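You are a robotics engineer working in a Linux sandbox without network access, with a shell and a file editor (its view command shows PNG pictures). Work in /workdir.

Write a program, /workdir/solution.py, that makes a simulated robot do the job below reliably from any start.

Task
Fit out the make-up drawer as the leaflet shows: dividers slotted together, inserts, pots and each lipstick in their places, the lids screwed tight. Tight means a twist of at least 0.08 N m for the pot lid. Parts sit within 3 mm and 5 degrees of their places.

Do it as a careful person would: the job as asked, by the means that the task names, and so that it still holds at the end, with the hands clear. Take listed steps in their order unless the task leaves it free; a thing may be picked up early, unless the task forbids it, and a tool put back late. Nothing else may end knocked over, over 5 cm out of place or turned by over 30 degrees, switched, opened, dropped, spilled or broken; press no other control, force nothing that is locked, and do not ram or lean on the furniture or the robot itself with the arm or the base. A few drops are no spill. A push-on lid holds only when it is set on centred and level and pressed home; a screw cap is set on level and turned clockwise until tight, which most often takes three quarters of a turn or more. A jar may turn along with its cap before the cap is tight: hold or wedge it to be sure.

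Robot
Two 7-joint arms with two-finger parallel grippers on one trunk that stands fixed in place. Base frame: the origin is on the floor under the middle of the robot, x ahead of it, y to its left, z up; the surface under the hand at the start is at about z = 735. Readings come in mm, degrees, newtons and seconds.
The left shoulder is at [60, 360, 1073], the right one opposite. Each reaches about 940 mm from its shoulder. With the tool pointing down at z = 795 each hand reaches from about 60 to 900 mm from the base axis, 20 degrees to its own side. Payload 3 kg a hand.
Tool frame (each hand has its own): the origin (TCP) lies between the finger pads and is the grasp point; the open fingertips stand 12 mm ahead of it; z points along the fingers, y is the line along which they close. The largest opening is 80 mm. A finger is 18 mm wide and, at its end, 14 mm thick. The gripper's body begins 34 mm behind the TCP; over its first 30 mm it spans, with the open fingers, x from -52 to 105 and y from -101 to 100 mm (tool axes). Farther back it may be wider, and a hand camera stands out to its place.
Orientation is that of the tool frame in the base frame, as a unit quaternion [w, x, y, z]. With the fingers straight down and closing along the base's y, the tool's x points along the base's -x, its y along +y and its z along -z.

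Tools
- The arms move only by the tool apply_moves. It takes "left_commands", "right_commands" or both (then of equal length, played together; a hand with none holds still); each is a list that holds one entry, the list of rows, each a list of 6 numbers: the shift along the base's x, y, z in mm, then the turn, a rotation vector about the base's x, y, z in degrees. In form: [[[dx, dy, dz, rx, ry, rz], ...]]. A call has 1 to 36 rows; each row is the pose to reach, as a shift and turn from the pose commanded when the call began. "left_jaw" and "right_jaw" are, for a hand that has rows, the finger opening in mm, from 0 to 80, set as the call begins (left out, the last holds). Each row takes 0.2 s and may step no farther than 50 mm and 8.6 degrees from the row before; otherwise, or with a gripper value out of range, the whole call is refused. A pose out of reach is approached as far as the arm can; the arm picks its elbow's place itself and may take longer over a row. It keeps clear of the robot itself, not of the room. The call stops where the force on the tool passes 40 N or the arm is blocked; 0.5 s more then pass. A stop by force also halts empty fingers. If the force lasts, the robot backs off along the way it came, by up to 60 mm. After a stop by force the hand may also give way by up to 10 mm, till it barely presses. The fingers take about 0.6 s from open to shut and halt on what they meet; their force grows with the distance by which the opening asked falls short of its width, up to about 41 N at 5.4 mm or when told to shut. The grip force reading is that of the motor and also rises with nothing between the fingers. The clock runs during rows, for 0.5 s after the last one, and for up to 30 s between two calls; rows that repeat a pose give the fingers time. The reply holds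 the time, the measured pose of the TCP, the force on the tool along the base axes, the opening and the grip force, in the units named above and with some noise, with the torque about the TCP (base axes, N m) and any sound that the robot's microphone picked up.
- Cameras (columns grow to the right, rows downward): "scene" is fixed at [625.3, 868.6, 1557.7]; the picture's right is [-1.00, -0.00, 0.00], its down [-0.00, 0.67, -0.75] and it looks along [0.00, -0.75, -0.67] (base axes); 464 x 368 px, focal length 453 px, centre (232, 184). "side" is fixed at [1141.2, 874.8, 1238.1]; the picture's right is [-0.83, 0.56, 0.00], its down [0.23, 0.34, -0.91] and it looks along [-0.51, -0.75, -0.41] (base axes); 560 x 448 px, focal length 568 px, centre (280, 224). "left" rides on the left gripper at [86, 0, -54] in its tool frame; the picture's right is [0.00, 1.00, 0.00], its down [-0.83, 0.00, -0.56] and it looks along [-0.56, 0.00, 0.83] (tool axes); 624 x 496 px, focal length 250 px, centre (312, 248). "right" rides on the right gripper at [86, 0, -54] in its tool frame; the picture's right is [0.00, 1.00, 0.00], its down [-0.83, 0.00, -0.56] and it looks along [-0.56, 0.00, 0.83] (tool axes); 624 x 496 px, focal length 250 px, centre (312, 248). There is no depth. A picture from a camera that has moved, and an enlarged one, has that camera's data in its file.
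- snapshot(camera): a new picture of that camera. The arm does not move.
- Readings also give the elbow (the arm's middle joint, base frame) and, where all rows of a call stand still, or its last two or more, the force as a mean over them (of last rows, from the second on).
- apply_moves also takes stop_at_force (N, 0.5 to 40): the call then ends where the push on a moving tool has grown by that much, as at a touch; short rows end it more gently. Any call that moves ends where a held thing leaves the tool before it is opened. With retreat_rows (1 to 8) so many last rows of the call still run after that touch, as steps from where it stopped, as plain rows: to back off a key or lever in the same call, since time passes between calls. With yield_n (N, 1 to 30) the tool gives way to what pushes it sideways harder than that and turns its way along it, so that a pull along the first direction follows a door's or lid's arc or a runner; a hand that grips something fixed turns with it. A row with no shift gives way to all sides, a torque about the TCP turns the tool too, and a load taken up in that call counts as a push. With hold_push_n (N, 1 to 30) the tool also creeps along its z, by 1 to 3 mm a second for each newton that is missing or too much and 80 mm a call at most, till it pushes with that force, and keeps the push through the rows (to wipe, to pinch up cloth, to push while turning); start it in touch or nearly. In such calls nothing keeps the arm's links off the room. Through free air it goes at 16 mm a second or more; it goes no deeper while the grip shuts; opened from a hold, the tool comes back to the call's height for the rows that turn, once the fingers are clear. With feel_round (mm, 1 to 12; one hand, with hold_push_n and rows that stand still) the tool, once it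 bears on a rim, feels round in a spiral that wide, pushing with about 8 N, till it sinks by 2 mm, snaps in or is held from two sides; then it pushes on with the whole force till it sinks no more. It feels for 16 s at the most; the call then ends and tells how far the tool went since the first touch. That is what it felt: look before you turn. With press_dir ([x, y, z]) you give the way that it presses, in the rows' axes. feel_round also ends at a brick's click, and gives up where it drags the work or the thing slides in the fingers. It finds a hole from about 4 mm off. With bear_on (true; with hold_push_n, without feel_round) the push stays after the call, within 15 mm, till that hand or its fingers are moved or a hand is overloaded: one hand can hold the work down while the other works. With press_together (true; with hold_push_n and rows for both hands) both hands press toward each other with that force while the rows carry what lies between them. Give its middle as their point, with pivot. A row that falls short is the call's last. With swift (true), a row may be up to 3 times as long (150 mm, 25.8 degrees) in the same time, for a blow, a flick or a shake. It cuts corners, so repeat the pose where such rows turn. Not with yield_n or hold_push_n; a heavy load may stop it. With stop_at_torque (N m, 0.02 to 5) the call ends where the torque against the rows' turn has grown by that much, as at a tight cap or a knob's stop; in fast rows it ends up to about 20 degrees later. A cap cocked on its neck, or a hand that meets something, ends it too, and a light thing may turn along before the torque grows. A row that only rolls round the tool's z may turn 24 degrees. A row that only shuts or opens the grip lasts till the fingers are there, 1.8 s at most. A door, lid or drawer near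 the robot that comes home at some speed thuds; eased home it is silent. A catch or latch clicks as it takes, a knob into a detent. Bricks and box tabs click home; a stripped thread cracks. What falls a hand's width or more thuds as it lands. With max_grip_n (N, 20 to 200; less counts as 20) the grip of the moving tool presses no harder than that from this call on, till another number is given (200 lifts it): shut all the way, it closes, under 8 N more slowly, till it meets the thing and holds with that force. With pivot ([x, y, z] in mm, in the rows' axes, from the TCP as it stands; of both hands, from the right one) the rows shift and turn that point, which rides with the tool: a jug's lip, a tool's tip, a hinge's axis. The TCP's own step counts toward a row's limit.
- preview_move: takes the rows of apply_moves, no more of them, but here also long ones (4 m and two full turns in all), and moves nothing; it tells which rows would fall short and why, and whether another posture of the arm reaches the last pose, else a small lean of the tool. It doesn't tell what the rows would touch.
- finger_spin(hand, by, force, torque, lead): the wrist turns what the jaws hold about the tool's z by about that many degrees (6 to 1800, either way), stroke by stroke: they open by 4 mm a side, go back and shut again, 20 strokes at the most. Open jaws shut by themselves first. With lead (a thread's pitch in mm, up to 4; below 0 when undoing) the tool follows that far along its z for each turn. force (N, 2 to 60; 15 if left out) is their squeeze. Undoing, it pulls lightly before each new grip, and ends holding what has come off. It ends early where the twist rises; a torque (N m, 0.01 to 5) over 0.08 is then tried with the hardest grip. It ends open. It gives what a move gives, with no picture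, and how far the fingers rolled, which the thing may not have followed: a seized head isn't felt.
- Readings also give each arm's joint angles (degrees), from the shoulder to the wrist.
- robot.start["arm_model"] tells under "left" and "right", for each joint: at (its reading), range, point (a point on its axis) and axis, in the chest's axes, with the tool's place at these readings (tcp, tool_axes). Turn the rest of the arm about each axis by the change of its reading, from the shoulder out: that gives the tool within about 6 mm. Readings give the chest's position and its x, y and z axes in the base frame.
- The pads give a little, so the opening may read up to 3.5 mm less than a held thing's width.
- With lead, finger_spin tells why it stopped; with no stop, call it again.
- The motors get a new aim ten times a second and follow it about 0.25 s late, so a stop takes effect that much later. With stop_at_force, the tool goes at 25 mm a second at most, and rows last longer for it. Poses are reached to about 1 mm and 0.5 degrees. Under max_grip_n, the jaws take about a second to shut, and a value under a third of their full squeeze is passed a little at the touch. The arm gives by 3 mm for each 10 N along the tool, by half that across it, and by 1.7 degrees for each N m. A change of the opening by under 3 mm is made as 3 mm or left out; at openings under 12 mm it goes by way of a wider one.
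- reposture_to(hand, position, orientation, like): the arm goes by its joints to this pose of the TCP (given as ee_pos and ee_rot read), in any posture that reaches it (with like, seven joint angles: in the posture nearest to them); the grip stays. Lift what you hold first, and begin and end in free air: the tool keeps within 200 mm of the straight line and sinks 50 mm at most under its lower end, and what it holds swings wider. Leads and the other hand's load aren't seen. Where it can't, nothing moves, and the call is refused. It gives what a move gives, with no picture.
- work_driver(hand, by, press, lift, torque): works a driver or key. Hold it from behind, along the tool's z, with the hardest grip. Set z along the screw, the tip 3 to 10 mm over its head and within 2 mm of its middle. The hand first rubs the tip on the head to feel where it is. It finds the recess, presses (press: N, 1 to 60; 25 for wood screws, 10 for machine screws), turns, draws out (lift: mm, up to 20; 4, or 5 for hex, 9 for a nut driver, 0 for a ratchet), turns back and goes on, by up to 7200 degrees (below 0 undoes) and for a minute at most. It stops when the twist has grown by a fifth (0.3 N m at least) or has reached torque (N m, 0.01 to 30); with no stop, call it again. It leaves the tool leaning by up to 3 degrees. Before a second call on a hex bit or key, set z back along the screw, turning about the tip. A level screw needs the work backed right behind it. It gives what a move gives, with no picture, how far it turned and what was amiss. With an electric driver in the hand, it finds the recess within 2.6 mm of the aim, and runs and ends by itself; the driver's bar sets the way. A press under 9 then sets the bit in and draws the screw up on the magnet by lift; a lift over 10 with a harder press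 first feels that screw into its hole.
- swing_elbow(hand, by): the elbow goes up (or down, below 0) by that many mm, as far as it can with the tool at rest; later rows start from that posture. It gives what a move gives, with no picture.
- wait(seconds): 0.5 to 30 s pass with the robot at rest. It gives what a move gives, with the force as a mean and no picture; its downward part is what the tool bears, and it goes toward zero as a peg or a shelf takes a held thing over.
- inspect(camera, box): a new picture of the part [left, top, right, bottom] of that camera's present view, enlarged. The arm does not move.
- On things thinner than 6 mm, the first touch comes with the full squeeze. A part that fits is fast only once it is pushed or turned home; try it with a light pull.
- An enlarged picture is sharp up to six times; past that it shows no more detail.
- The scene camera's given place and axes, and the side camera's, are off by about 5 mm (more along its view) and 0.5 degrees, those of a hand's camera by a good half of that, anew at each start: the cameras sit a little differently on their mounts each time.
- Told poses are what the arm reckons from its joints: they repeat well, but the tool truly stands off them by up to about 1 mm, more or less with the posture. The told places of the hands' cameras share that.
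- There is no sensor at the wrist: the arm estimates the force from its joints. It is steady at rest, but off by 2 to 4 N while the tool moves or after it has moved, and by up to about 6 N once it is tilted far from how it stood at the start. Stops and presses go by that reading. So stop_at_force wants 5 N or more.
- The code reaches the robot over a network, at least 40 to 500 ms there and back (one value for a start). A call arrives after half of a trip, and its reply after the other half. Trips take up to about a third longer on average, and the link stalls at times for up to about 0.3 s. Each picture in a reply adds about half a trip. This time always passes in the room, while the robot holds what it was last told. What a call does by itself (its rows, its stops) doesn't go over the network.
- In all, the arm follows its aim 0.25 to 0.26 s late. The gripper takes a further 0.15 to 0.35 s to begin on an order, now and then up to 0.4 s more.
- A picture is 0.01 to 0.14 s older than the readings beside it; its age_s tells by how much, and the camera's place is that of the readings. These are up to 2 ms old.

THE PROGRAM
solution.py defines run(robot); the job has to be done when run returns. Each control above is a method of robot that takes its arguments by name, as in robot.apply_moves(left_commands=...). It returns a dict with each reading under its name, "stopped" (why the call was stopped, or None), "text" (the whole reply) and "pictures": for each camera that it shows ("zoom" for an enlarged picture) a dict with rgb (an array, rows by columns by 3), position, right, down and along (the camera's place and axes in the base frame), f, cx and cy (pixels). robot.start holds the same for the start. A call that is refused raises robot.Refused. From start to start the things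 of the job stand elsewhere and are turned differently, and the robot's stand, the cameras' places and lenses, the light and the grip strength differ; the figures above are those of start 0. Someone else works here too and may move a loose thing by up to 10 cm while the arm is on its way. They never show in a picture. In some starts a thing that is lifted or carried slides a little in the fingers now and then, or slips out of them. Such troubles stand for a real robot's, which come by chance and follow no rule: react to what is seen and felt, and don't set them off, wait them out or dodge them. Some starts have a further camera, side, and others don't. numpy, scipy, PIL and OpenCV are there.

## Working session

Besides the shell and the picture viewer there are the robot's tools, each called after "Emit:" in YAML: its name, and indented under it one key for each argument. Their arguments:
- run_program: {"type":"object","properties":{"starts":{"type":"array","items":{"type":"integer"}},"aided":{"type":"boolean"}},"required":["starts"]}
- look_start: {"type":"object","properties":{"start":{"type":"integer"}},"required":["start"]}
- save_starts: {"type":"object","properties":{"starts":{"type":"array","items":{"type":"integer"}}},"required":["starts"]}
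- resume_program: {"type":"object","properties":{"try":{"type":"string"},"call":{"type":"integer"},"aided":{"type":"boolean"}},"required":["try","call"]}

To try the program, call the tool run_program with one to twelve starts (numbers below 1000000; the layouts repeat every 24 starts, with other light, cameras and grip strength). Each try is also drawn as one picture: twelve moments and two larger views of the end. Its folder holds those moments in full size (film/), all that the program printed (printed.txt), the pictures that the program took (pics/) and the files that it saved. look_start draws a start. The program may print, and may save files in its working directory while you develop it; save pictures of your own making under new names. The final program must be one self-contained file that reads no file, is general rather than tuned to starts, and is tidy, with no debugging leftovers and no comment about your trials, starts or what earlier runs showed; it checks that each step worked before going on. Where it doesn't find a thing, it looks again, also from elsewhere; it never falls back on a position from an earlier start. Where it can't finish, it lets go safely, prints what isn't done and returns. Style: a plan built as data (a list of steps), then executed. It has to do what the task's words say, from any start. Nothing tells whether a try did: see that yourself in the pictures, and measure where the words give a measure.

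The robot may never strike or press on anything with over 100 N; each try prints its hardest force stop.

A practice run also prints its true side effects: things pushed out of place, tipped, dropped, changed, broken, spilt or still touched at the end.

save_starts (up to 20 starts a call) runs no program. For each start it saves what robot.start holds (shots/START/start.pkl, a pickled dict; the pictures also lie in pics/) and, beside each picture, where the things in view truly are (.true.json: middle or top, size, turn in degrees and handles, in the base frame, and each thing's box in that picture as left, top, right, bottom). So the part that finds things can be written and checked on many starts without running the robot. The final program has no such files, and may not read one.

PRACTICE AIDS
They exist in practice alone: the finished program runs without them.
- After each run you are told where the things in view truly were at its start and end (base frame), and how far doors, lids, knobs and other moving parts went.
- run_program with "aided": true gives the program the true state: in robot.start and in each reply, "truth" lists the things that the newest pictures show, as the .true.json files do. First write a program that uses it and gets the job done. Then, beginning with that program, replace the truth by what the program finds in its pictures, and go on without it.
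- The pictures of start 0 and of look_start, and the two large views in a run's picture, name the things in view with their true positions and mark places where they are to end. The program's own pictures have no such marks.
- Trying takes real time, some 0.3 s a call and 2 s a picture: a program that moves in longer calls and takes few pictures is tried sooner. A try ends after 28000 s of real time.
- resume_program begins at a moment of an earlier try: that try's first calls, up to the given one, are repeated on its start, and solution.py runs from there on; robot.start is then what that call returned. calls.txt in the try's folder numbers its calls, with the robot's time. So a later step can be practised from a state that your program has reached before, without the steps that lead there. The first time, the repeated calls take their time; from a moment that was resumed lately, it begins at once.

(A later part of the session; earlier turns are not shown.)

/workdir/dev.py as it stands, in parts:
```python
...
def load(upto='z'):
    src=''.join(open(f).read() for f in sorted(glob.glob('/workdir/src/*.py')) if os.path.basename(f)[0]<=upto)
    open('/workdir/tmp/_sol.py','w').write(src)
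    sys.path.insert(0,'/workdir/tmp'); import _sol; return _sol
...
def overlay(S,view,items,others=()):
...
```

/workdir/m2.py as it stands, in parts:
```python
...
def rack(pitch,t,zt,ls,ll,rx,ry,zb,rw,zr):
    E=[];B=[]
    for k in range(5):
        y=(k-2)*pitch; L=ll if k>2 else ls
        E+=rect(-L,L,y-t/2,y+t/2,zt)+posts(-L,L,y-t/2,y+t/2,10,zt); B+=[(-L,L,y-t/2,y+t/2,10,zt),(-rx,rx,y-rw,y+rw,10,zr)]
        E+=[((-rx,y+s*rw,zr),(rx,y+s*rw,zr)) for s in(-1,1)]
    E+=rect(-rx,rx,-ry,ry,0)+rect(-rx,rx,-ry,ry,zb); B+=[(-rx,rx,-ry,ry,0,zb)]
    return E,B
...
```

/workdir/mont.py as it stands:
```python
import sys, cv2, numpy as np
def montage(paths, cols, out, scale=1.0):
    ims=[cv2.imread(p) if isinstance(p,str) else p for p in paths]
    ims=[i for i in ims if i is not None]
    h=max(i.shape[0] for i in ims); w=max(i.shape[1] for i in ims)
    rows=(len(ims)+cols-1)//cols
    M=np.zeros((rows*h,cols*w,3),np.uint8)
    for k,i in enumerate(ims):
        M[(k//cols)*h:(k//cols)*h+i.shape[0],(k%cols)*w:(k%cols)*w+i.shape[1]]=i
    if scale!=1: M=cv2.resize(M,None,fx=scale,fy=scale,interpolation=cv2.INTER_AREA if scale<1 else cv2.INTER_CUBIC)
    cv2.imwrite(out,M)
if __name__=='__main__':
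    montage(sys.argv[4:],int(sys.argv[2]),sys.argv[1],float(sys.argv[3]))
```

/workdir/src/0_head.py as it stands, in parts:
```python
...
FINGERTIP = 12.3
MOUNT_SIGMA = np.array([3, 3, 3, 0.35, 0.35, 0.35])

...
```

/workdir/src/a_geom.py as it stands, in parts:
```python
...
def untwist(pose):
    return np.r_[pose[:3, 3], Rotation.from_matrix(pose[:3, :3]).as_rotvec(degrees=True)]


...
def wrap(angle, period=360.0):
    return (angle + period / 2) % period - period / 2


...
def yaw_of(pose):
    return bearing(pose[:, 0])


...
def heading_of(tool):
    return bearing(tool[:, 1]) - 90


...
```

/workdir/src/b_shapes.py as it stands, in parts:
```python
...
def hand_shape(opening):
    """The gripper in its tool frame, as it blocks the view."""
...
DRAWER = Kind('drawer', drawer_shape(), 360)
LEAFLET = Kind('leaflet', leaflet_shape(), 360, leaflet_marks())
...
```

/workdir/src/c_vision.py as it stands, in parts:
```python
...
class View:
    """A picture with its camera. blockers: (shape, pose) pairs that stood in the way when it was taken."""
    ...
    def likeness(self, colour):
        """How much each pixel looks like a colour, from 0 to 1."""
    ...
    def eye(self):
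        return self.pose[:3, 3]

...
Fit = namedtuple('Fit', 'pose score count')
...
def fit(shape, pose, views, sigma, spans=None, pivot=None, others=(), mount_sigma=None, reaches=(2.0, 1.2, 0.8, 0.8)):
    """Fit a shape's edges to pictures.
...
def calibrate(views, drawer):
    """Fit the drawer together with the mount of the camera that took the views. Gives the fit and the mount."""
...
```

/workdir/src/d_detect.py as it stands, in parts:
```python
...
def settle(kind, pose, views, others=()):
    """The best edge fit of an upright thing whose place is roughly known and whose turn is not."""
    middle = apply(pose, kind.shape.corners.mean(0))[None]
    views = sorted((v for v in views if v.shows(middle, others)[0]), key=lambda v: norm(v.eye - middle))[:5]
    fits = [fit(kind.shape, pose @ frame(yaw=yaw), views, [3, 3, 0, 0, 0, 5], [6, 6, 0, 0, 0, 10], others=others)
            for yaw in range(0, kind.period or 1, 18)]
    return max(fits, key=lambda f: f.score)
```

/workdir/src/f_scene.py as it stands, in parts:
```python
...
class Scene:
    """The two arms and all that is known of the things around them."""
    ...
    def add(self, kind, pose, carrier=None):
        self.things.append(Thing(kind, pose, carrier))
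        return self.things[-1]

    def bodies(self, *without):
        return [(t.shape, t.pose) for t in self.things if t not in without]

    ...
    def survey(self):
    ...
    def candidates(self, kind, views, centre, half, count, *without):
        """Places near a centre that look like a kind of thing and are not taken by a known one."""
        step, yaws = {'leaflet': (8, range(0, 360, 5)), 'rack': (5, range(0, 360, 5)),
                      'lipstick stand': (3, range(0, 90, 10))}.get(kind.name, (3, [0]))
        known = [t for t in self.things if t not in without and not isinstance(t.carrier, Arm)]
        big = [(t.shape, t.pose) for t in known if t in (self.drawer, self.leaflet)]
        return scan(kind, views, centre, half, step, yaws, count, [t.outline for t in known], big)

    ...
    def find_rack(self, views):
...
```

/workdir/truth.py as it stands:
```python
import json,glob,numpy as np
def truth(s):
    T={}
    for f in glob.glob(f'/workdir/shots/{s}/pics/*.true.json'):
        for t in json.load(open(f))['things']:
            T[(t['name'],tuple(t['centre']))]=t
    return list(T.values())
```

Emit:
run_program:
  starts: [0,1,2,6,7,10,12,13]

```text
start 0: the program ran to its end; ended at 85 s after 73 calls; force stops 0; side effects: none; picture: runs/014_start0/film.png
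truly, at the start (base frame, mm): make-up drawer middle [658.0, 58.0, 769.0], turned -132.0 degrees; long divider middle [947.0, 310.0, 759.0], turned -47.0 degrees; long divider middle [922.0, 286.0, 759.0], turned -47.0 degrees; short divider middle [896.0, 263.0, 759.0], turned -47.0 degrees; short divider middle [870.0, 239.0, 759.0], turned -47.0 degrees; short divider middle [844.0, 215.0, 759.0], turned -47.0 degrees; lipstick stand middle [587.0, -165.0, 755.0], turned -116.0 degrees; ring pad middle [653.0, -245.0, 755.0], turned 143.0 degrees; pin caddy middle [482.0, -65.0, 754.0], turned 116.0 degrees; red lipstick middle [410.0, -90.0, 760.0], turned 60.0 degrees; orange lipstick middle [551.0, 196.0, 760.0], turned 70.0 degrees; black lipstick middle [346.0, -8.0, 760.0], turned -85.0 degrees; blue lipstick middle [489.0, 146.0, 760.0], turned -112.0 degrees; square pot middle [302.0, -64.0, 753.0], turned 133.0 degrees; square pot middle [442.0, -151.0, 753.0], turned -148.0 degrees; square pot middle [496.0, -216.0, 753.0], turned 152.0 degrees
truly, at the end (base frame, mm): make-up drawer middle [658.0, 58.0, 769.0], turned -132.0 degrees; long divider middle [947.0, 310.0, 759.0], turned -47.0 degrees; long divider middle [922.0, 286.0, 759.0], turned -47.0 degrees; short divider middle [896.0, 263.0, 759.0], turned -47.0 degrees; short divider middle [870.0, 239.0, 759.0], turned -47.0 degrees; short divider middle [844.0, 215.0, 759.0], turned -47.0 degrees; lipstick stand middle [587.0, -165.0, 755.0], turned -116.0 degrees; ring pad middle [653.0, -245.0, 755.0], turned 143.0 degrees; pin caddy middle [482.0, -65.0, 754.0], turned 116.0 degrees; red lipstick middle [410.0, -90.0, 760.0], turned 60.0 degrees; orange lipstick middle [551.0, 196.0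, 760.0], turned 70.0 degrees; black lipstick middle [346.0, -8.0, 760.0], turned -85.0 degrees; blue lipstick middle [489.0, 146.0, 760.0], turned -112.0 degrees; square pot middle [302.0, -64.0, 753.0], turned 133.0 degrees; square pot middle [442.0, -151.0, 753.0], turned -148.0 degrees; square pot middle [496.0, -216.0, 753.0], turned 152.0 degrees
22 views [[1.53, -1.89, -0.62, -0.08, -0.16, 0.17], [1.44, 0.63, -5.42, 0.01, 0.5, 0.07]] [675.3  42.6] -132.26

start 1: the program ran to its end; ended at 89 s after 74 calls; force stops 0; side effects: none; picture: runs/014_start1/film.png
truly, at the start (base frame, mm): make-up drawer middle [691.0, 53.0, 769.0], turned -134.0 degrees; long divider middle [896.0, 332.0, 759.0], turned -53.0 degrees; long divider middle [868.0, 311.0, 759.0], turned -53.0 degrees; short divider middle [840.0, 290.0, 759.0], turned -53.0 degrees; short divider middle [812.0, 269.0, 759.0], turned -53.0 degrees; short divider middle [784.0, 248.0, 759.0], turned -53.0 degrees; lipstick stand middle [615.0, -161.0, 755.0], turned -153.0 degrees; ring pad middle [520.0, -136.0, 755.0], turned -145.0 degrees; pin caddy middle [453.0, -40.0, 754.0], turned -137.0 degrees; red lipstick middle [510.0, 127.0, 760.0], turned -113.0 degrees; orange lipstick middle [332.0, -90.0, 760.0], turned 151.0 degrees; black lipstick middle [378.0, 72.0, 760.0], turned 82.0 degrees; blue lipstick middle [663.0, -301.0, 760.0], turned 72.0 degrees; square pot middle [365.0, -24.0, 753.0], turned 50.0 degrees; square pot middle [379.0, -132.0, 753.0], turned -134.0 degrees; square pot middle [450.0, -185.0, 753.0], turned -133.0 degrees
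truly, at the end (base frame, mm): make-up drawer middle [691.0, 53.0, 769.0], turned -134.0 degrees; long divider middle [896.0, 332.0, 759.0], turned -53.0 degrees; long divider middle [868.0, 311.0, 759.0], turned -53.0 degrees; short divider middle [840.0, 290.0, 759.0], turned -53.0 degrees; short divider middle [812.0, 269.0, 759.0], turned -53.0 degrees; short divider middle [784.0, 248.0, 759.0], turned -53.0 degrees; lipstick stand middle [615.0, -161.0, 755.0], turned -153.0 degrees; ring pad middle [520.0, -136.0, 755.0], turned -145.0 degrees; pin caddy middle [453.0, -40.0, 754.0], turned -137.0 degrees; red lipstick middle [510.0, 127.0, 760.0], turned -113.0 degrees; orange lipstick middle [332.0, -90.0, 760.0], turned 151.0 degrees; black lipstick middle [378.0, 72.0, 760.0], turned 82.0 degrees; blue lipstick middle [663.0, -301.0, 760.0], turned 72.0 degrees; square pot middle [365.0, -24.0, 753.0], turned 50.0 degrees; square pot middle [379.0, -132.0, 753.0], turned -134.0 degrees; square pot middle [450.0, -185.0, 753.0], turned -133.0 degrees
22 views [[-1.48, -0.61, -2.12, -0.24, 0.12, 0.16], [1.42, -1.03, 4.34, 0.3, -0.13, 0.1]] [706.6  40. ] -133.92

start 2: the program ran to its end; ended at 89 s after 78 calls; force stops 0; side effects: none; picture: runs/014_start2/film.png
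truly, at the start (base frame, mm): make-up drawer middle [559.0, -492.0, 769.0], turned -176.0 degrees; long divider middle [901.0, -555.0, 759.0], turned -100.0 degrees; long divider middle [867.0, -549.0, 759.0], turned -100.0 degrees; short divider middle [832.0, -543.0, 759.0], turned -100.0 degrees; short divider middle [798.0, -536.0, 759.0], turned -100.0 degrees; short divider middle [763.0, -530.0, 759.0], turned -100.0 degrees; lipstick stand middle [324.0, -757.0, 755.0], turned 103.0 degrees; ring pad middle [329.0, -494.0, 755.0], turned 82.0 degrees; pin caddy middle [345.0, -379.0, 754.0], turned -167.0 degrees; red lipstick middle [486.0, -302.0, 760.0], turned -73.0 degrees; orange lipstick middle [564.0, -292.0, 760.0], turned 84.0 degrees; black lipstick middle [344.0, -616.0, 760.0], turned 115.0 degrees; blue lipstick middle [204.0, -254.0, 760.0], turned -83.0 degrees; square pot middle [255.0, -318.0, 753.0], turned 122.0 degrees; square pot middle [264.0, -411.0, 753.0], turned 174.0 degrees; square pot middle [236.0, -486.0, 753.0], turned 179.0 degrees
truly, at the end (base frame, mm): make-up drawer middle [559.0, -492.0, 769.0], turned -176.0 degrees; long divider middle [901.0, -555.0, 759.0], turned -100.0 degrees; long divider middle [867.0, -549.0, 759.0], turned -100.0 degrees; short divider middle [832.0, -543.0, 759.0], turned -100.0 degrees; short divider middle [798.0, -536.0, 759.0], turned -100.0 degrees; short divider middle [763.0, -530.0, 759.0], turned -100.0 degrees; lipstick stand middle [324.0, -757.0, 755.0], turned 103.0 degrees; ring pad middle [329.0, -494.0, 755.0], turned 82.0 degrees; pin caddy middle [345.0, -379.0, 754.0], turned -167.0 degrees; red lipstick middle [486.0, -302.0, 760.0], turned -73.0 degrees; orange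 lipstick middle [564.0, -292.0, 760.0], turned 84.0 degrees; black lipstick middle [344.0, -616.0, 760.0], turned 115.0 degrees; blue lipstick middle [204.0, -254.0, 760.0], turned -83.0 degrees; square pot middle [255.0, -318.0, 753.0], turned 122.0 degrees; square pot middle [264.0, -411.0, 753.0], turned 174.0 degrees; square pot middle [236.0, -486.0, 753.0], turned 179.0 degrees
22 views [[1.61, 1.4, -3.8, -0.11, -0.21, 0.06], [1.18, -0.54, 2.07, 0.13, -0.32, 0.11]] [ 560.9 -513.2] -175.92

start 6: the program ran to its end; ended at 90 s after 76 calls; force stops 0; side effects: none; picture: runs/014_start6/film.png
truly, at the start (base frame, mm): make-up drawer middle [622.0, 460.0, 769.0], turned -84.0 degrees; long divider middle [613.0, 801.0, 759.0], turned -7.0 degrees; long divider middle [609.0, 766.0, 759.0], turned -7.0 degrees; short divider middle [604.0, 731.0, 759.0], turned -7.0 degrees; short divider middle [600.0, 697.0, 759.0], turned -7.0 degrees; short divider middle [596.0, 662.0, 759.0], turned -7.0 degrees; lipstick stand middle [690.0, 246.0, 755.0], turned -90.0 degrees; ring pad middle [615.0, 233.0, 755.0], turned -86.0 degrees; pin caddy middle [504.0, 232.0, 754.0], turned -82.0 degrees; red lipstick middle [401.0, 189.0, 760.0], turned 63.0 degrees; orange lipstick middle [444.0, 254.0, 760.0], turned -158.0 degrees; black lipstick middle [438.0, 158.0, 760.0], turned 79.0 degrees; blue lipstick middle [418.0, 384.0, 760.0], turned 73.0 degrees; square pot middle [377.0, 121.0, 753.0], turned 174.0 degrees; square pot middle [515.0, 141.0, 753.0], turned 70.0 degrees; square pot middle [766.0, 200.0, 753.0], turned -164.0 degrees
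truly, at the end (base frame, mm): make-up drawer middle [622.0, 460.0, 769.0], turned -84.0 degrees; long divider middle [613.0, 801.0, 759.0], turned -7.0 degrees; long divider middle [609.0, 766.0, 759.0], turned -7.0 degrees; short divider middle [604.0, 731.0, 759.0], turned -7.0 degrees; short divider middle [600.0, 697.0, 759.0], turned -7.0 degrees; short divider middle [596.0, 662.0, 759.0], turned -7.0 degrees; lipstick stand middle [690.0, 246.0, 755.0], turned -90.0 degrees; ring pad middle [615.0, 233.0, 755.0], turned -86.0 degrees; pin caddy middle [504.0, 232.0, 754.0], turned -82.0 degrees; red lipstick middle [401.0, 189.0, 760.0], turned 63.0 degrees; orange lipstick middle [444.0, 254.0, 760.0], turned -158.0 degrees; black lipstick middle [438.0, 158.0, 760.0], turned 79.0 degrees; blue lipstick middle [418.0, 384.0, 760.0], turned 73.0 degrees; square pot middle [377.0, 121.0, 753.0], turned 174.0 degrees; square pot middle [515.0, 141.0, 753.0], turned 70.0 degrees; square pot middle [766.0, 200.0, 753.0], turned -164.0 degrees
22 views [[-2.19, -0.86, -3.28, -0.08, 0.03, 0.3], [3.05, 0.96, -6.12, 0.07, -0.1, 0.22]] [643.8 463.6] -84.03

start 7: the program ran to its end; ended at 82 s after 73 calls; force stops 0; side effects: none; picture: runs/014_start7/film.png
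truly, at the start (base frame, mm): make-up drawer middle [692.0, 17.0, 769.0], turned -134.0 degrees; long divider middle [858.0, 346.0, 759.0], turned -31.0 degrees; long divider middle [841.0, 316.0, 759.0], turned -31.0 degrees; short divider middle [823.0, 285.0, 759.0], turned -31.0 degrees; short divider middle [805.0, 255.0, 759.0], turned -31.0 degrees; short divider middle [787.0, 225.0, 759.0], turned -31.0 degrees; lipstick stand middle [651.0, -242.0, 755.0], turned -38.0 degrees; ring pad middle [534.0, -104.0, 755.0], turned -133.0 degrees; pin caddy middle [467.0, -49.0, 754.0], turned -135.0 degrees; red lipstick middle [455.0, 42.0, 760.0], turned 161.0 degrees; orange lipstick middle [649.0, 202.0, 760.0], turned -96.0 degrees; black lipstick middle [294.0, -87.0, 760.0], turned -59.0 degrees; blue lipstick middle [410.0, 0.0, 760.0], turned 84.0 degrees; square pot middle [352.0, -44.0, 753.0], turned -103.0 degrees; square pot middle [409.0, -118.0, 753.0], turned 177.0 degrees; square pot middle [664.0, -344.0, 753.0], turned 140.0 degrees
truly, at the end (base frame, mm): make-up drawer middle [692.0, 17.0, 769.0], turned -134.0 degrees; long divider middle [858.0, 346.0, 759.0], turned -31.0 degrees; long divider middle [841.0, 316.0, 759.0], turned -31.0 degrees; short divider middle [823.0, 285.0, 759.0], turned -31.0 degrees; short divider middle [805.0, 255.0, 759.0], turned -31.0 degrees; short divider middle [787.0, 225.0, 759.0], turned -31.0 degrees; lipstick stand middle [651.0, -242.0, 755.0], turned -38.0 degrees; ring pad middle [534.0, -104.0, 755.0], turned -133.0 degrees; pin caddy middle [467.0, -49.0, 754.0], turned -135.0 degrees; red lipstick middle [455.0, 42.0, 760.0], turned 161.0 degrees; orange lipstick middle [649.0, 202.0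, 760.0], turned -96.0 degrees; black lipstick middle [294.0, -87.0, 760.0], turned -59.0 degrees; blue lipstick middle [410.0, 0.0, 760.0], turned 84.0 degrees; square pot middle [352.0, -44.0, 753.0], turned -103.0 degrees; square pot middle [409.0, -118.0, 753.0], turned 177.0 degrees; square pot middle [664.0, -344.0, 753.0], turned 140.0 degrees
22 views [[3.27, -1.03, -10.68, 0.03, -0.12, 0.06], [-0.6, 2.62, -0.85, -0.05, -0.03, -0.26]] [707.    3.1] -133.6

start 10: the program ran to its end; ended at 87 s after 75 calls; force stops 0; side effects: none; picture: runs/014_start10/film.png
truly, at the start (base frame, mm): make-up drawer middle [687.0, 43.0, 769.0], turned -139.0 degrees; long divider middle [864.0, 377.0, 759.0], turned -50.0 degrees; long divider middle [837.0, 354.0, 759.0], turned -50.0 degrees; short divider middle [810.0, 332.0, 759.0], turned -50.0 degrees; short divider middle [783.0, 309.0, 759.0], turned -50.0 degrees; short divider middle [756.0, 287.0, 759.0], turned -50.0 degrees; lipstick stand middle [597.0, -172.0, 755.0], turned 104.0 degrees; ring pad middle [529.0, -110.0, 755.0], turned -135.0 degrees; pin caddy middle [464.0, -63.0, 754.0], turned -140.0 degrees; red lipstick middle [263.0, -30.0, 760.0], turned 166.0 degrees; orange lipstick middle [646.0, -247.0, 760.0], turned -139.0 degrees; black lipstick middle [406.0, 115.0, 760.0], turned 172.0 degrees; blue lipstick middle [674.0, -281.0, 760.0], turned -126.0 degrees; square pot middle [335.0, -41.0, 753.0], turned -129.0 degrees; square pot middle [408.0, -122.0, 753.0], turned -136.0 degrees; square pot middle [469.0, -222.0, 753.0], turned -53.0 degrees
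truly, at the end (base frame, mm): make-up drawer middle [687.0, 43.0, 769.0], turned -139.0 degrees; long divider middle [864.0, 377.0, 759.0], turned -50.0 degrees; long divider middle [837.0, 354.0, 759.0], turned -50.0 degrees; short divider middle [810.0, 332.0, 759.0], turned -50.0 degrees; short divider middle [783.0, 309.0, 759.0], turned -50.0 degrees; short divider middle [756.0, 287.0, 759.0], turned -50.0 degrees; lipstick stand middle [597.0, -172.0, 755.0], turned 104.0 degrees; ring pad middle [529.0, -110.0, 755.0], turned -135.0 degrees; pin caddy middle [464.0, -63.0, 754.0], turned -140.0 degrees; red lipstick middle [263.0, -30.0, 760.0], turned 166.0 degrees; orange lipstick middle [646.0, -247.0, 760.0], turned -139.0 degrees; black lipstick middle [406.0, 115.0, 760.0], turned 172.0 degrees; blue lipstick middle [674.0, -281.0, 760.0], turned -126.0 degrees; square pot middle [335.0, -41.0, 753.0], turned -129.0 degrees; square pot middle [408.0, -122.0, 753.0], turned -136.0 degrees; square pot middle [469.0, -222.0, 753.0], turned -53.0 degrees
22 views [[0.53, -0.85, -2.18, -0.05, 0.16, -0.15], [0.19, 0.13, -3.25, 0.01, -0.07, -0.0]] [700.8  26.6] -138.67

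start 12: the program ran to its end; ended at 78 s after 77 calls; force stops 0; side effects: none; picture: runs/014_start12/film.png
truly, at the start (base frame, mm): make-up drawer middle [543.0, 454.0, 769.0], turned 80.0 degrees; long divider middle [567.0, 836.0, 759.0], turned 11.0 degrees; long divider middle [574.0, 801.0, 759.0], turned 11.0 degrees; short divider middle [580.0, 767.0, 759.0], turned 11.0 degrees; short divider middle [587.0, 733.0, 759.0], turned 11.0 degrees; short divider middle [594.0, 698.0, 759.0], turned 11.0 degrees; lipstick stand middle [665.0, 230.0, 755.0], turned 143.0 degrees; ring pad middle [552.0, 246.0, 755.0], turned -90.0 degrees; pin caddy middle [463.0, 238.0, 754.0], turned -85.0 degrees; red lipstick middle [337.0, 285.0, 760.0], turned -148.0 degrees; orange lipstick middle [371.0, 103.0, 760.0], turned -83.0 degrees; black lipstick middle [412.0, 120.0, 760.0], turned -177.0 degrees; blue lipstick middle [308.0, 396.0, 760.0], turned -113.0 degrees; square pot middle [373.0, 184.0, 753.0], turned -80.0 degrees; square pot middle [468.0, 154.0, 753.0], turned -99.0 degrees; square pot middle [544.0, 172.0, 753.0], turned -92.0 degrees
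truly, at the end (base frame, mm): make-up drawer middle [543.0, 454.0, 769.0], turned 80.0 degrees; long divider middle [567.0, 836.0, 759.0], turned 11.0 degrees; long divider middle [574.0, 801.0, 759.0], turned 11.0 degrees; short divider middle [580.0, 767.0, 759.0], turned 11.0 degrees; short divider middle [587.0, 733.0, 759.0], turned 11.0 degrees; short divider middle [594.0, 698.0, 759.0], turned 11.0 degrees; lipstick stand middle [665.0, 230.0, 755.0], turned 143.0 degrees; ring pad middle [552.0, 246.0, 755.0], turned -90.0 degrees; pin caddy middle [463.0, 238.0, 754.0], turned -85.0 degrees; red lipstick middle [337.0, 285.0, 760.0], turned -148.0 degrees; orange lipstick middle [371.0, 103.0, 760.0], turned -83.0 degrees; black lipstick middle [412.0, 120.0, 760.0], turned -177.0 degrees; blue lipstick middle [308.0, 396.0, 760.0], turned -113.0 degrees; square pot middle [373.0, 184.0, 753.0], turned -80.0 degrees; square pot middle [468.0, 154.0, 753.0], turned -99.0 degrees; square pot middle [544.0, 172.0, 753.0], turned -92.0 degrees
22 views [[-1.73, -2.5, 0.32, -0.17, 0.14, -0.29], [-1.22, 0.28, -1.24, -0.17, -0.36, -0.02]] [523.6 457.6] 80.09

start 13: the program ran to its end; ended at 88 s after 72 calls; force stops 0; side effects: none; picture: runs/014_start13/film.png
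truly, at the start (base frame, mm): make-up drawer middle [713.0, 164.0, 769.0], turned -135.0 degrees; long divider middle [925.0, 429.0, 759.0], turned -40.0 degrees; long divider middle [902.0, 402.0, 759.0], turned -40.0 degrees; short divider middle [880.0, 376.0, 759.0], turned -40.0 degrees; short divider middle [858.0, 349.0, 759.0], turned -40.0 degrees; short divider middle [835.0, 322.0, 759.0], turned -40.0 degrees; lipstick stand middle [539.0, -104.0, 755.0], turned 47.0 degrees; ring pad middle [561.0, -3.0, 755.0], turned -139.0 degrees; pin caddy middle [470.0, 104.0, 754.0], turned 159.0 degrees; red lipstick middle [500.0, 23.0, 760.0], turned -40.0 degrees; orange lipstick middle [475.0, -136.0, 760.0], turned 155.0 degrees; black lipstick middle [326.0, 18.0, 760.0], turned 78.0 degrees; blue lipstick middle [416.0, 175.0, 760.0], turned 95.0 degrees; square pot middle [383.0, 72.0, 753.0], turned -142.0 degrees; square pot middle [459.0, -34.0, 753.0], turned -139.0 degrees; square pot middle [578.0, -219.0, 753.0], turned -136.0 degrees
truly, at the end (base frame, mm): make-up drawer middle [713.0, 164.0, 769.0], turned -135.0 degrees; long divider middle [925.0, 429.0, 759.0], turned -40.0 degrees; long divider middle [902.0, 402.0, 759.0], turned -40.0 degrees; short divider middle [880.0, 376.0, 759.0], turned -40.0 degrees; short divider middle [858.0, 349.0, 759.0], turned -40.0 degrees; short divider middle [835.0, 322.0, 759.0], turned -40.0 degrees; lipstick stand middle [539.0, -104.0, 755.0], turned 47.0 degrees; ring pad middle [561.0, -3.0, 755.0], turned -139.0 degrees; pin caddy middle [470.0, 104.0, 754.0], turned 159.0 degrees; red lipstick middle [500.0, 23.0, 760.0], turned -40.0 degrees; orange lipstick middle [475.0, -136.0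, 760.0], turned 155.0 degrees; black lipstick middle [326.0, 18.0, 760.0], turned 78.0 degrees; blue lipstick middle [416.0, 175.0, 760.0], turned 95.0 degrees; square pot middle [383.0, 72.0, 753.0], turned -142.0 degrees; square pot middle [459.0, -34.0, 753.0], turned -139.0 degrees; square pot middle [578.0, -219.0, 753.0], turned -136.0 degrees
22 views [[2.23, 0.06, 1.59, 0.05, -0.09, -0.37], [0.73, 2.83, -1.02, -0.02, -0.03, -0.02]] [728.9 150.9] -134.63
```

```bash
cd /workdir && sed -i 's/MOUNT_SIGMA = np.array(\[3, 3, 3,/MOUNT_SIGMA = np.array([3, 3, 6,/' src/0_head.py && cat >> dev.py <<'E'
def mkview(S,d):
    T=d['told']; v=S.View(dict(rgb=d['rgb'],position=T[:3,3],right=T[:3,0],down=T[:3,1],along=T[:3,2],f=d['f'],cx=d['centre'][0]+.5,cy=d['centre'][1]+.5),None,d['white'])
    v.pose=d['pose']; v.blockers=[(S.hand_shape(d['width']),d['tool'])]; v.tool=d['tool']; return v
def load_survey(S,path):
    d=pickle.load(open(path,'rb')); return [mkview(S,x) for x in d['views']],d['drawer'],d['leaflet']
E
cat > t6.py <<'E'
from dev import *; S=load()
inv=np.linalg.inv
for s in (7,12,0):
    V,D,L=load_survey(S,f'runs/014_start{s}/survey.pkl')
    m0=S.untwist(inv(V[-1].told)@V[-1].pose)
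    W=[v for v in V if np.allclose(S.untwist(inv(v.told)@v.pose),m0,atol=1e-3)]
    W=[v for v in V if v not in W] if s!=12 else [v for v in V if v not in W]
    f,m=S.calibrate(W,D); print('start',s,f.score,S.untwist(m))
    for v in W:
        g=S.fit(S.DRAWER.shape,f.pose,[v],[2,2,2,.3,.3,.5],reaches=(2,1.2,.8,.8))
        print('  dist %.0f'%np.linalg.norm(v.eye-D[:3,3]),'hd %.0f'%S.heading_of(v.tool),S.untwist(inv(f.pose)@g.pose),'%.2f'%g.score,g.count)
    if s==12:
        from mont import montage
        montage([overlay(S,v,[(S.DRAWER.shape,f.pose)]) for v in W[-4:]],2,'tmp/a.png',1.5)
E
python3 t6.py
```

```text
start 7 0.868747233289066 [  3.27  -1.03 -10.68   0.03  -0.12   0.06]
  dist 400 hd -20 [ 0.17 -0.01  0.36  0.13  0.06  0.08] 0.89 836
  dist 455 hd -11 [ 0.03 -0.14 -0.02  0.17  0.01  0.04] 0.90 751
  dist 503 hd -9 [-0.41 -0.8   0.43  0.17  0.08  0.1 ] 0.78 739
  dist 550 hd -23 [-0.02 -0.75  0.61  0.19  0.03  0.06] 0.91 585
  dist 424 hd -89 [-0.51  0.01  0.26  0.03  0.23  0.03] 0.84 902
  dist 427 hd 31 [ 0.28  0.52 -0.01  0.19 -0.02 -0.04] 0.85 906
  dist 269 hd -149 [ 0.03  0.02 -0.32  0.06  0.01  0.03] 0.94 918
  dist 227 hd -89 [ 0.22  0.06  0.22  0.07  0.05 -0.04] 0.92 867
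  dist 204 hd -29 [-0.06 -0.24  0.04  0.06  0.05  0.01] 0.90 805
  dist 247 hd 11 [-0.16  0.05  0.06  0.09  0.02  0.01] 0.88 911
  dist 226 hd 51 [ 0.01  0.07 -0.09 -0.02 -0.02 -0.  ] 0.95 822
start 12 0.8346626786307744 [-1.23  0.28 -1.23 -0.17 -0.36 -0.02]
  dist 517 hd 61 [ 0.38 -0.48 -0.73  0.09 -0.    0.01] 0.78 920
  dist 503 hd -264 [ 0.38  0.62 -0.26 -0.11 -0.03  0.02] 0.84 797
  dist 298 hd 61 [ 0.16  0.19 -0.17 -0.08  0.   -0.03] 0.88 892
  dist 275 hd -264 [-0.01 -0.23 -0.05  0.13 -0.03  0.08] 0.87 835
  dist 296 hd 61 [ 0.08  0.   -0.02 -0.07  0.01 -0.01] 0.89 890
  dist 313 hd 21 [-0.04 -0.18 -0.14  0.04 -0.05  0.01] 0.86 764
  dist 327 hd 60 [ 0.05 -0.12 -0.13 -0.07  0.02 -0.03] 0.87 914
start 0 0.7020712301086133 [ 1.44  0.63 -5.42  0.01  0.5   0.07]
  dist 574 hd 25 [ 1.28 -0.26  0.15 -0.24 -0.38 -0.05] 0.65 472
  dist 509 hd 14 [ 0.33  0.42  0.4  -0.05 -0.02 -0.  ] 0.67 690
  dist 439 hd 18 [ 0.1  -0.01 -0.17  0.22  0.19 -0.1 ] 0.66 804
  dist 420 hd -26 [-0.3  -0.18  0.51  0.21  0.21  0.02] 0.75 888
  dist 420 hd -267 [ 0.73  0.35  0.36 -0.26 -0.    0.  ] 0.66 896
  dist 265 hd -206 [-0.05 -0.07 -0.32  0.22 -0.03 -0.03] 0.77 796
  dist 221 hd -267 [-0.21  0.01  0.03 -0.01 -0.08 -0.02] 0.91 840
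  dist 200 hd 33 [ 0.   -0.01  0.11 -0.04 -0.01 -0.01] 0.88 714
  dist 243 hd -7 [-0.09 -0.01 -0.07  0.1   0.12  0.05] 0.78 914
  dist 223 hd -47 [ 0.41 -0.07  0.28  0.13  0.15  0.01] 0.75 897
```

View /workdir/tmp/a.png

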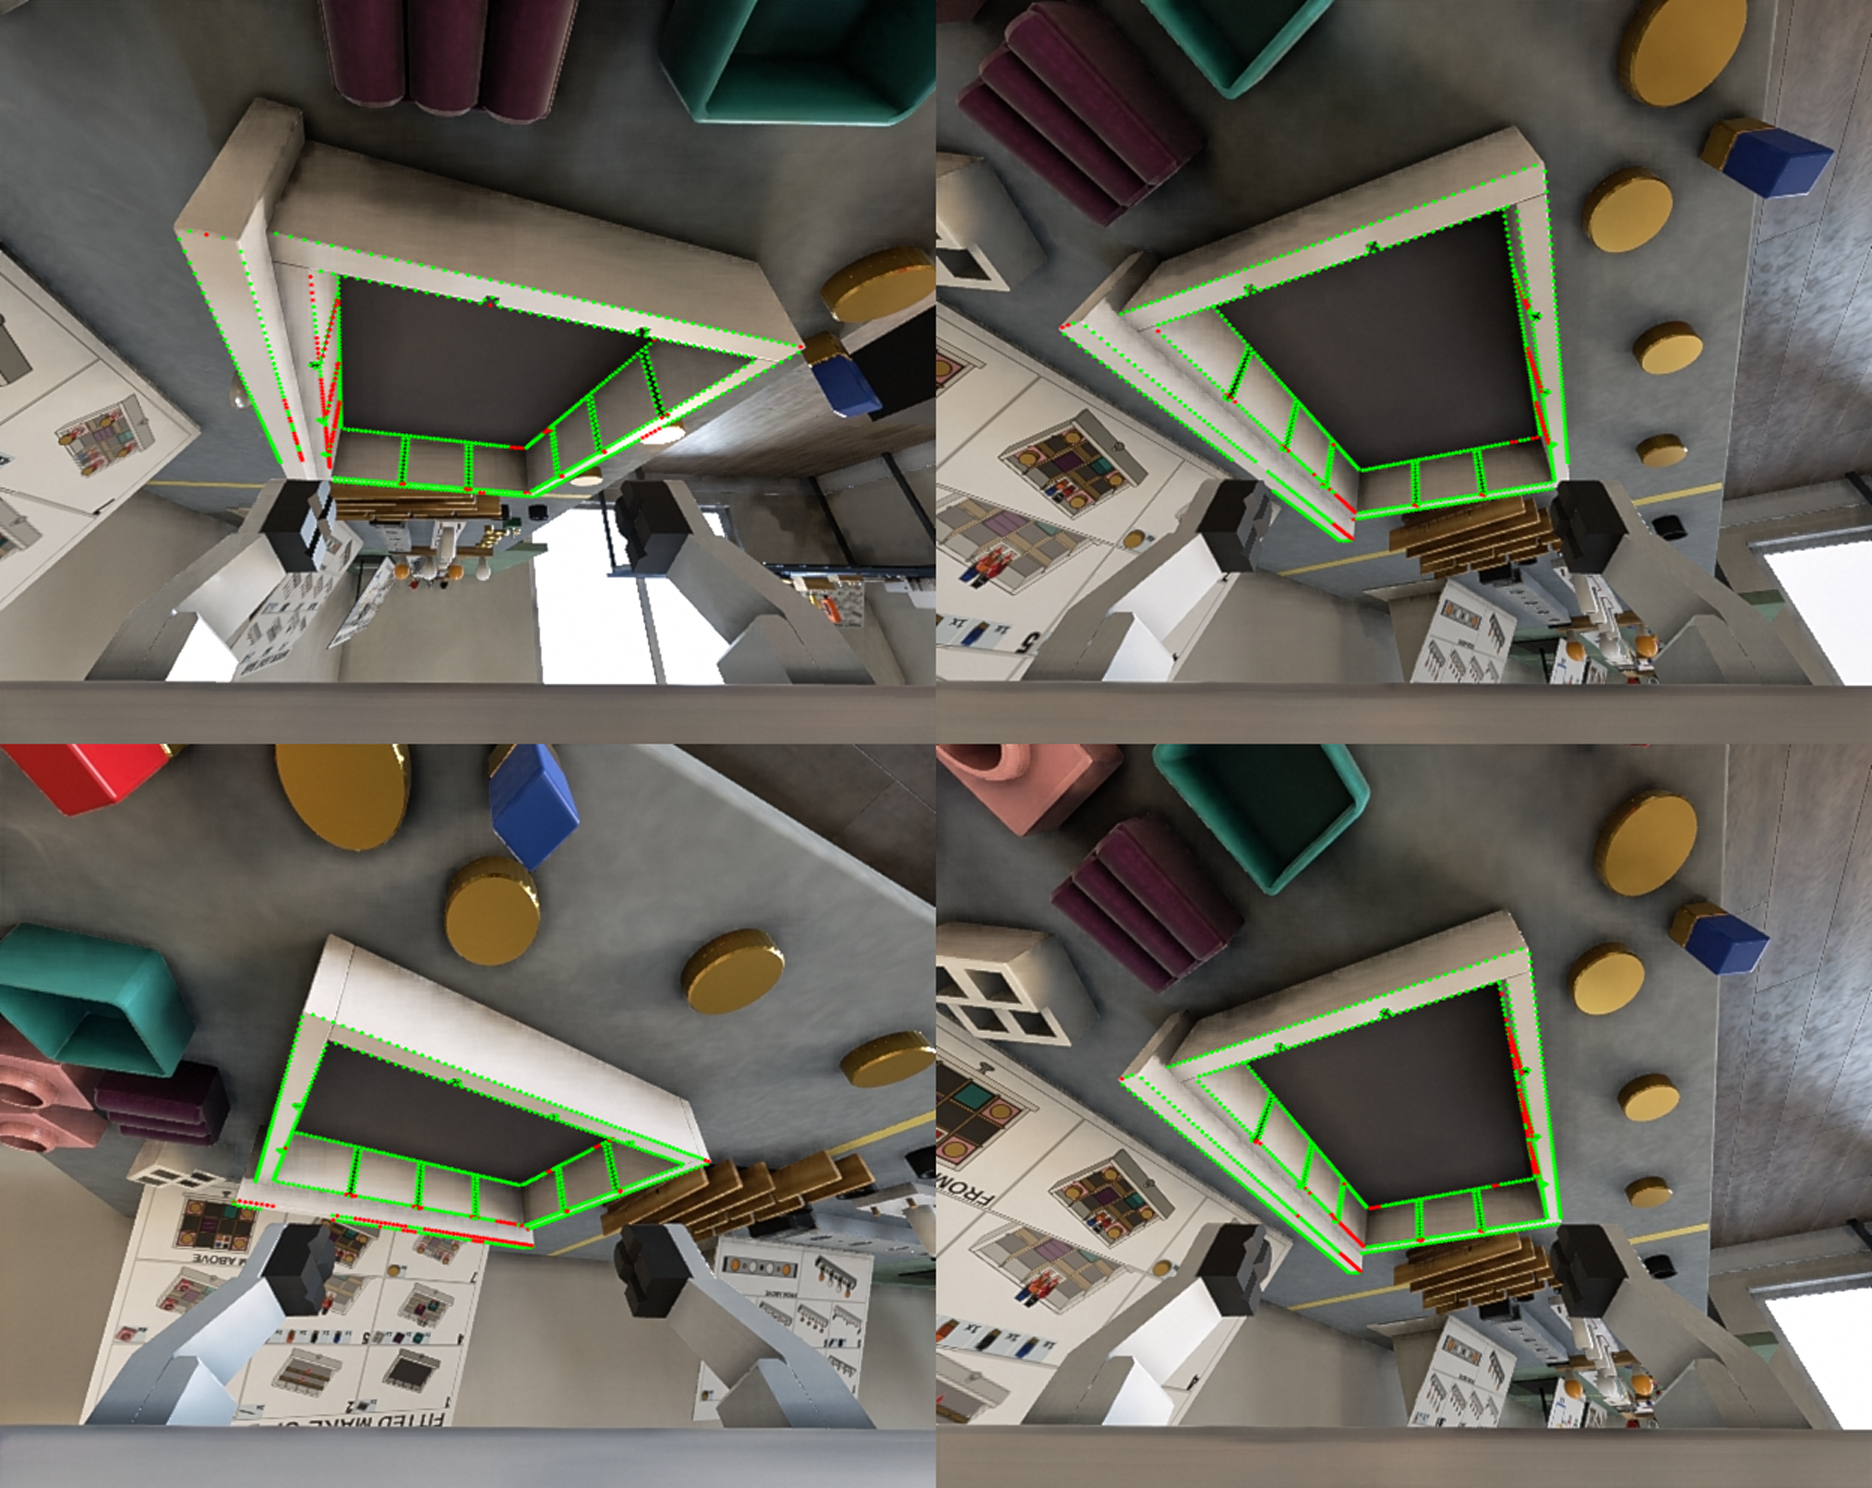

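```bash
cd /workdir && cat > t5.py <<'E'
from dev import *; S=load()
from truth import truth
import time,glob
def scene_of(path):
    V,D,L=load_survey(S,path); sc=S.Scene.__new__(S.Scene); sc.things=[]; sc.drawer=sc.add(S.DRAWER,D); sc.leaflet=sc.add(S.LEAFLET,L); return sc,V
if __name__=='__main__':
  for path in sys.argv[1:]:
    s=int(path.split('start')[-1].split('/')[0]); T=truth(s%24); t0=time.time()
    sc,V=scene_of(path); D=sc.drawer.pose; c=D[:3,3]
    sc.find_rack(V); R=sc.rack.pose
    t=[t for t in T if 'divider' in t['name']]; m=np.mean([x['centre'][:2] for x in t],0)
    out=f'{s}: leaflet {S.untwist(np.linalg.inv(D)@sc.leaflet.pose)[[0,1,5]].round()} rack {(R[:2,3]-m).round(1)} {S.wrap(S.yaw_of(R)-t[0]["yaw"]):.1f}'
    for k in [S.POT,S.CADDY,S.PAD,S.STAND,S.RED,S.ORANGE,S.BLUE,S.BLACK,S.LID]:
        n=4 if k in(S.POT,S.LID) else 1; rated=[]
        for pose,match in sc.candidates(k,V,c,540,n+2):
            f=S.settle(k,pose,V,sc.bodies()) if match>.25 else S.Fit(pose,0,0); rated.append((match*f.score,match,f))
        rated.sort(key=lambda r:-r[0]); out+='\n   '*(k in(S.POT,S.RED))+f'| {k.name[:6]} '
        for r,match,f in rated[:n]:
            sc.add(k,f.pose); tt=[t for t in T if t['name'].endswith(k.name) and np.linalg.norm(t['centre'][:2]-f.pose[:2,3])<20]
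            out+=f'{r:.2f}'+(f"(e{np.linalg.norm(tt[0]['centre'][:2]-f.pose[:2,3]):.0f},{S.wrap(S.yaw_of(f.pose)-tt[0]['yaw'],k.period):.0f}) " if tt else '? ')
        out+=f'>{rated[n][0]:.2f} '
    print(out,'%.0fs'%(time.time()-t0),flush=True)
E
python3 t5.py runs/014_start{0,1,2,6}/survey.pkl > tmp/o1.txt & python3 t5.py runs/014_start{7,10,12,13}/survey.pkl > tmp/o2.txt; wait; cat tmp/o1.txt tmp/o2.txt
```

```text
0: leaflet [-65. 213.  -1.] rack [1.1 0.7] -0.1
   | pot 0.42(e2,-0) 0.38? 0.36(e2,0) 0.32(e2,-1) >0.00 | pin ca 0.37(e1,0) >0.00 | ring p 0.26(e2,0) >0.00 | lipsti 0.30(e3,0) >0.10 
   | red li 0.45(e1,-3) >0.09 | orange 0.66(e1,2) >0.09 | blue l 0.65(e1,-1) >0.09 | black  0.57(e2,3) >0.17 | lid 0.50? 0.50? 0.46? 0.40? >0.00  55s
1: leaflet [-51. 171.   6.] rack [-0.2 -0.3] -0.2
   | pot 0.54(e2,0) 0.47? 0.39(e1,1) 0.33(e2,0) >0.00 | pin ca 0.38(e0,0) >0.00 | ring p 0.30(e1,0) >0.00 | lipsti 0.42(e1,0) >0.10 
   | red li 0.53(e1,1) >0.11 | orange 0.59(e1,1) >0.11 | blue l 0.67(e1,1) >0.11 | black  0.47(e0,3) >0.26 | lid 0.53? 0.51? 0.36? 0.26? >0.16  56s
2: leaflet [-23. 186.  -3.] rack [-1.1  0.5] 0.0
   | pot 0.42(e1,-1) 0.37(e1,-1) 0.36? 0.35(e1,0) >0.00 | pin ca 0.50(e1,-0) >0.00 | ring p 0.29(e2,1) >0.00 | lipsti 0.41(e2,0) >0.09 
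   | red li 0.64(e1,-2) >0.00 | orange 0.57(e1,1) >0.00 | blue l 0.54(e2,-2) >0.00 | black  0.60(e2,3) >0.22 | lid 0.49? 0.43? 0.42? 0.39? >0.00  55s
6: leaflet [  5. 171.  -6.] rack [ 0.1 -0.1] -0.3
   | pot 0.51(e1,-0) 0.51(e1,0) 0.49? 0.44(e1,-0) >0.00 | pin ca 0.34(e1,2) >0.00 | ring p 0.37(e2,-1) >0.00 | lipsti 0.57(e2,-0) >0.11 
   | red li 0.54(e1,-8) >0.07 | orange 0.45(e3,1) >0.07 | blue l 0.66(e3,2) >0.07 | black  0.51(e0,-6) >0.13 | lid 0.61? 0.49? 0.44? 0.37? >0.11  63s
7: leaflet [-375.  -90.   89.] rack [-0.1  0.7] 0.5
   | pot 0.52(e2,1) 0.41(e1,1) 0.40(e1,-0) 0.38? >0.00 | pin ca 0.34(e1,0) >0.00 | ring p 0.41(e2,-1) >0.00 | lipsti 0.52(e2,1) >0.09 
   | red li 0.65(e1,2) >0.12 | orange 0.49(e1,-5) >0.12 | blue l 0.57(e1,1) >0.12 | black  0.35? >0.30 | lid 0.47? 0.46? 0.43? 0.28? >0.00  54s
10: leaflet [-23. 168.   3.] rack [0.8 1.4] 0.1
   | pot 0.44(e2,0) 0.40? 0.39(e1,0) 0.37(e1,0) >0.00 | pin ca 0.33(e1,1) >0.00 | ring p 0.30(e2,-0) >0.00 | lipsti 0.42(e2,-0) >0.12 
   | red li 0.54(e0,-1) >0.11 | orange 0.53(e1,3) >0.11 | blue l 0.47(e1,1) >0.11 | black  0.43(e1,-0) >0.16 | lid 0.56? 0.54? 0.38? 0.38? >0.00  59s
12: leaflet [ -37. -246. -175.] rack [0.7 1. ] -0.0
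   | pot 0.44? 0.43(e1,0) 0.41(e1,-1) 0.40(e1,-1) >0.00 | pin ca 0.26(e1,-0) >0.00 | ring p 0.23(e2,90) >0.00 | lipsti 0.59(e1,0) >0.10 
   | red li 0.57(e2,2) >0.09 | orange 0.41(e1,1) >0.09 | blue l 0.65(e1,-2) >0.09 | black  0.36(e1,-8) >0.17 | lid 0.63? 0.56? 0.55? 0.47? >0.12  60s
13: leaflet [-62. 188.   2.] rack [-0.1  1. ] 0.3
   | pot 0.48(e2,1) 0.44? 0.44(e2,0) 0.38(e1,-1) >0.00 | pin ca 0.37(e1,0) >0.00 | ring p 0.33(e1,1) >0.00 | lipsti 0.63(e2,-0) >0.09 
   | red li 0.52(e1,-2) >0.07 | orange 0.54(e2,3) >0.07 | blue l 0.65(e1,-2) >0.07 | black  0.37(e3,-0) >0.00 | lid 0.69? 0.60? 0.51? 0.45? >0.00  57s
```

```bash
cd /workdir && cat > t7.py <<'E'
from t5 import *
from mont import montage
for s in (7,0,1,2,6,10,12,13):
    sc,V=scene_of(f'runs/014_start{s}/survey.pkl'); sc.things.pop(); sc.leaflet=None; V=[v for v in V if v.eye[2]>1020]; D=sc.drawer.pose
    out=f'{s} '
    for pose,match in sc.candidates(S.LEAFLET,V,D[:3,3],450,3):
        f=S.fit(S.LEAFLET.shape,pose,V,[10,10,0,0,0,3],[24,24,0,0,0,4],reaches=(6,4,3))
        out+=f'| {S.untwist(np.linalg.inv(D)@f.pose)[[0,1,5]].round()} m{match:.2f} e{f.score:.2f} n{f.count} '
    print(out)
    if s==7: montage([np.hstack([v.rgb[...,::-1],cv2.cvtColor((v.likeness('pale')*255).astype(np.uint8),8)]) for v in V[::2]],2,'tmp/a.png',.6)
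E
python3 t7.py
```

```text
7 | [-348.  199.  -91.] m0.60 e0.18 n325 | [-375.  -97.   89.] m0.59 e0.44 n539 | [-68. 156.  -9.] m0.58 e0.36 n961 
0 | [-65. 212.  -1.] m0.78 e0.57 n867 | [141. 386.  90.] m0.43 e0.21 n512 | [-266.  371.  -46.] m0.41 e0.21 n498 
1 | [-60. 170.   6.] m0.71 e0.46 n1005 | [-347.  -90.   89.] m0.47 e0.34 n660 | [-341.  204.  -90.] m0.44 e0.27 n310 
2 | [-14. 185.  -3.] m0.63 e0.52 n970 | [-363.   -8.   86.] m0.46 e0.42 n692 | [-269. -254.   -4.] m0.43 e0.53 n800 
6 | [  5. 172.  -6.] m0.69 e0.61 n1008 | [-369.  -63.   84.] m0.56 e0.44 n608 | [-267. -277.   -6.] m0.44 e0.20 n679 
10 | [-13. 168.   3.] m0.75 e0.66 n922 | [-256.  178.  -27.] m0.47 e0.25 n850 | [171. 375. 101.] m0.47 e0.21 n535 
12 | [ -25. -245. -175.] m0.75 e0.74 n940 | [-178. -429. -115.] m0.41 e0.19 n629 | [ 191. -364.  145.] m0.40 e0.17 n705 
13 | [-66. 188.   3.] m0.70 e0.39 n1010 | [-358.  -83.   93.] m0.47 e0.28 n691 | [-299. -267.   -0.] m0.40 e0.19 n706 
```

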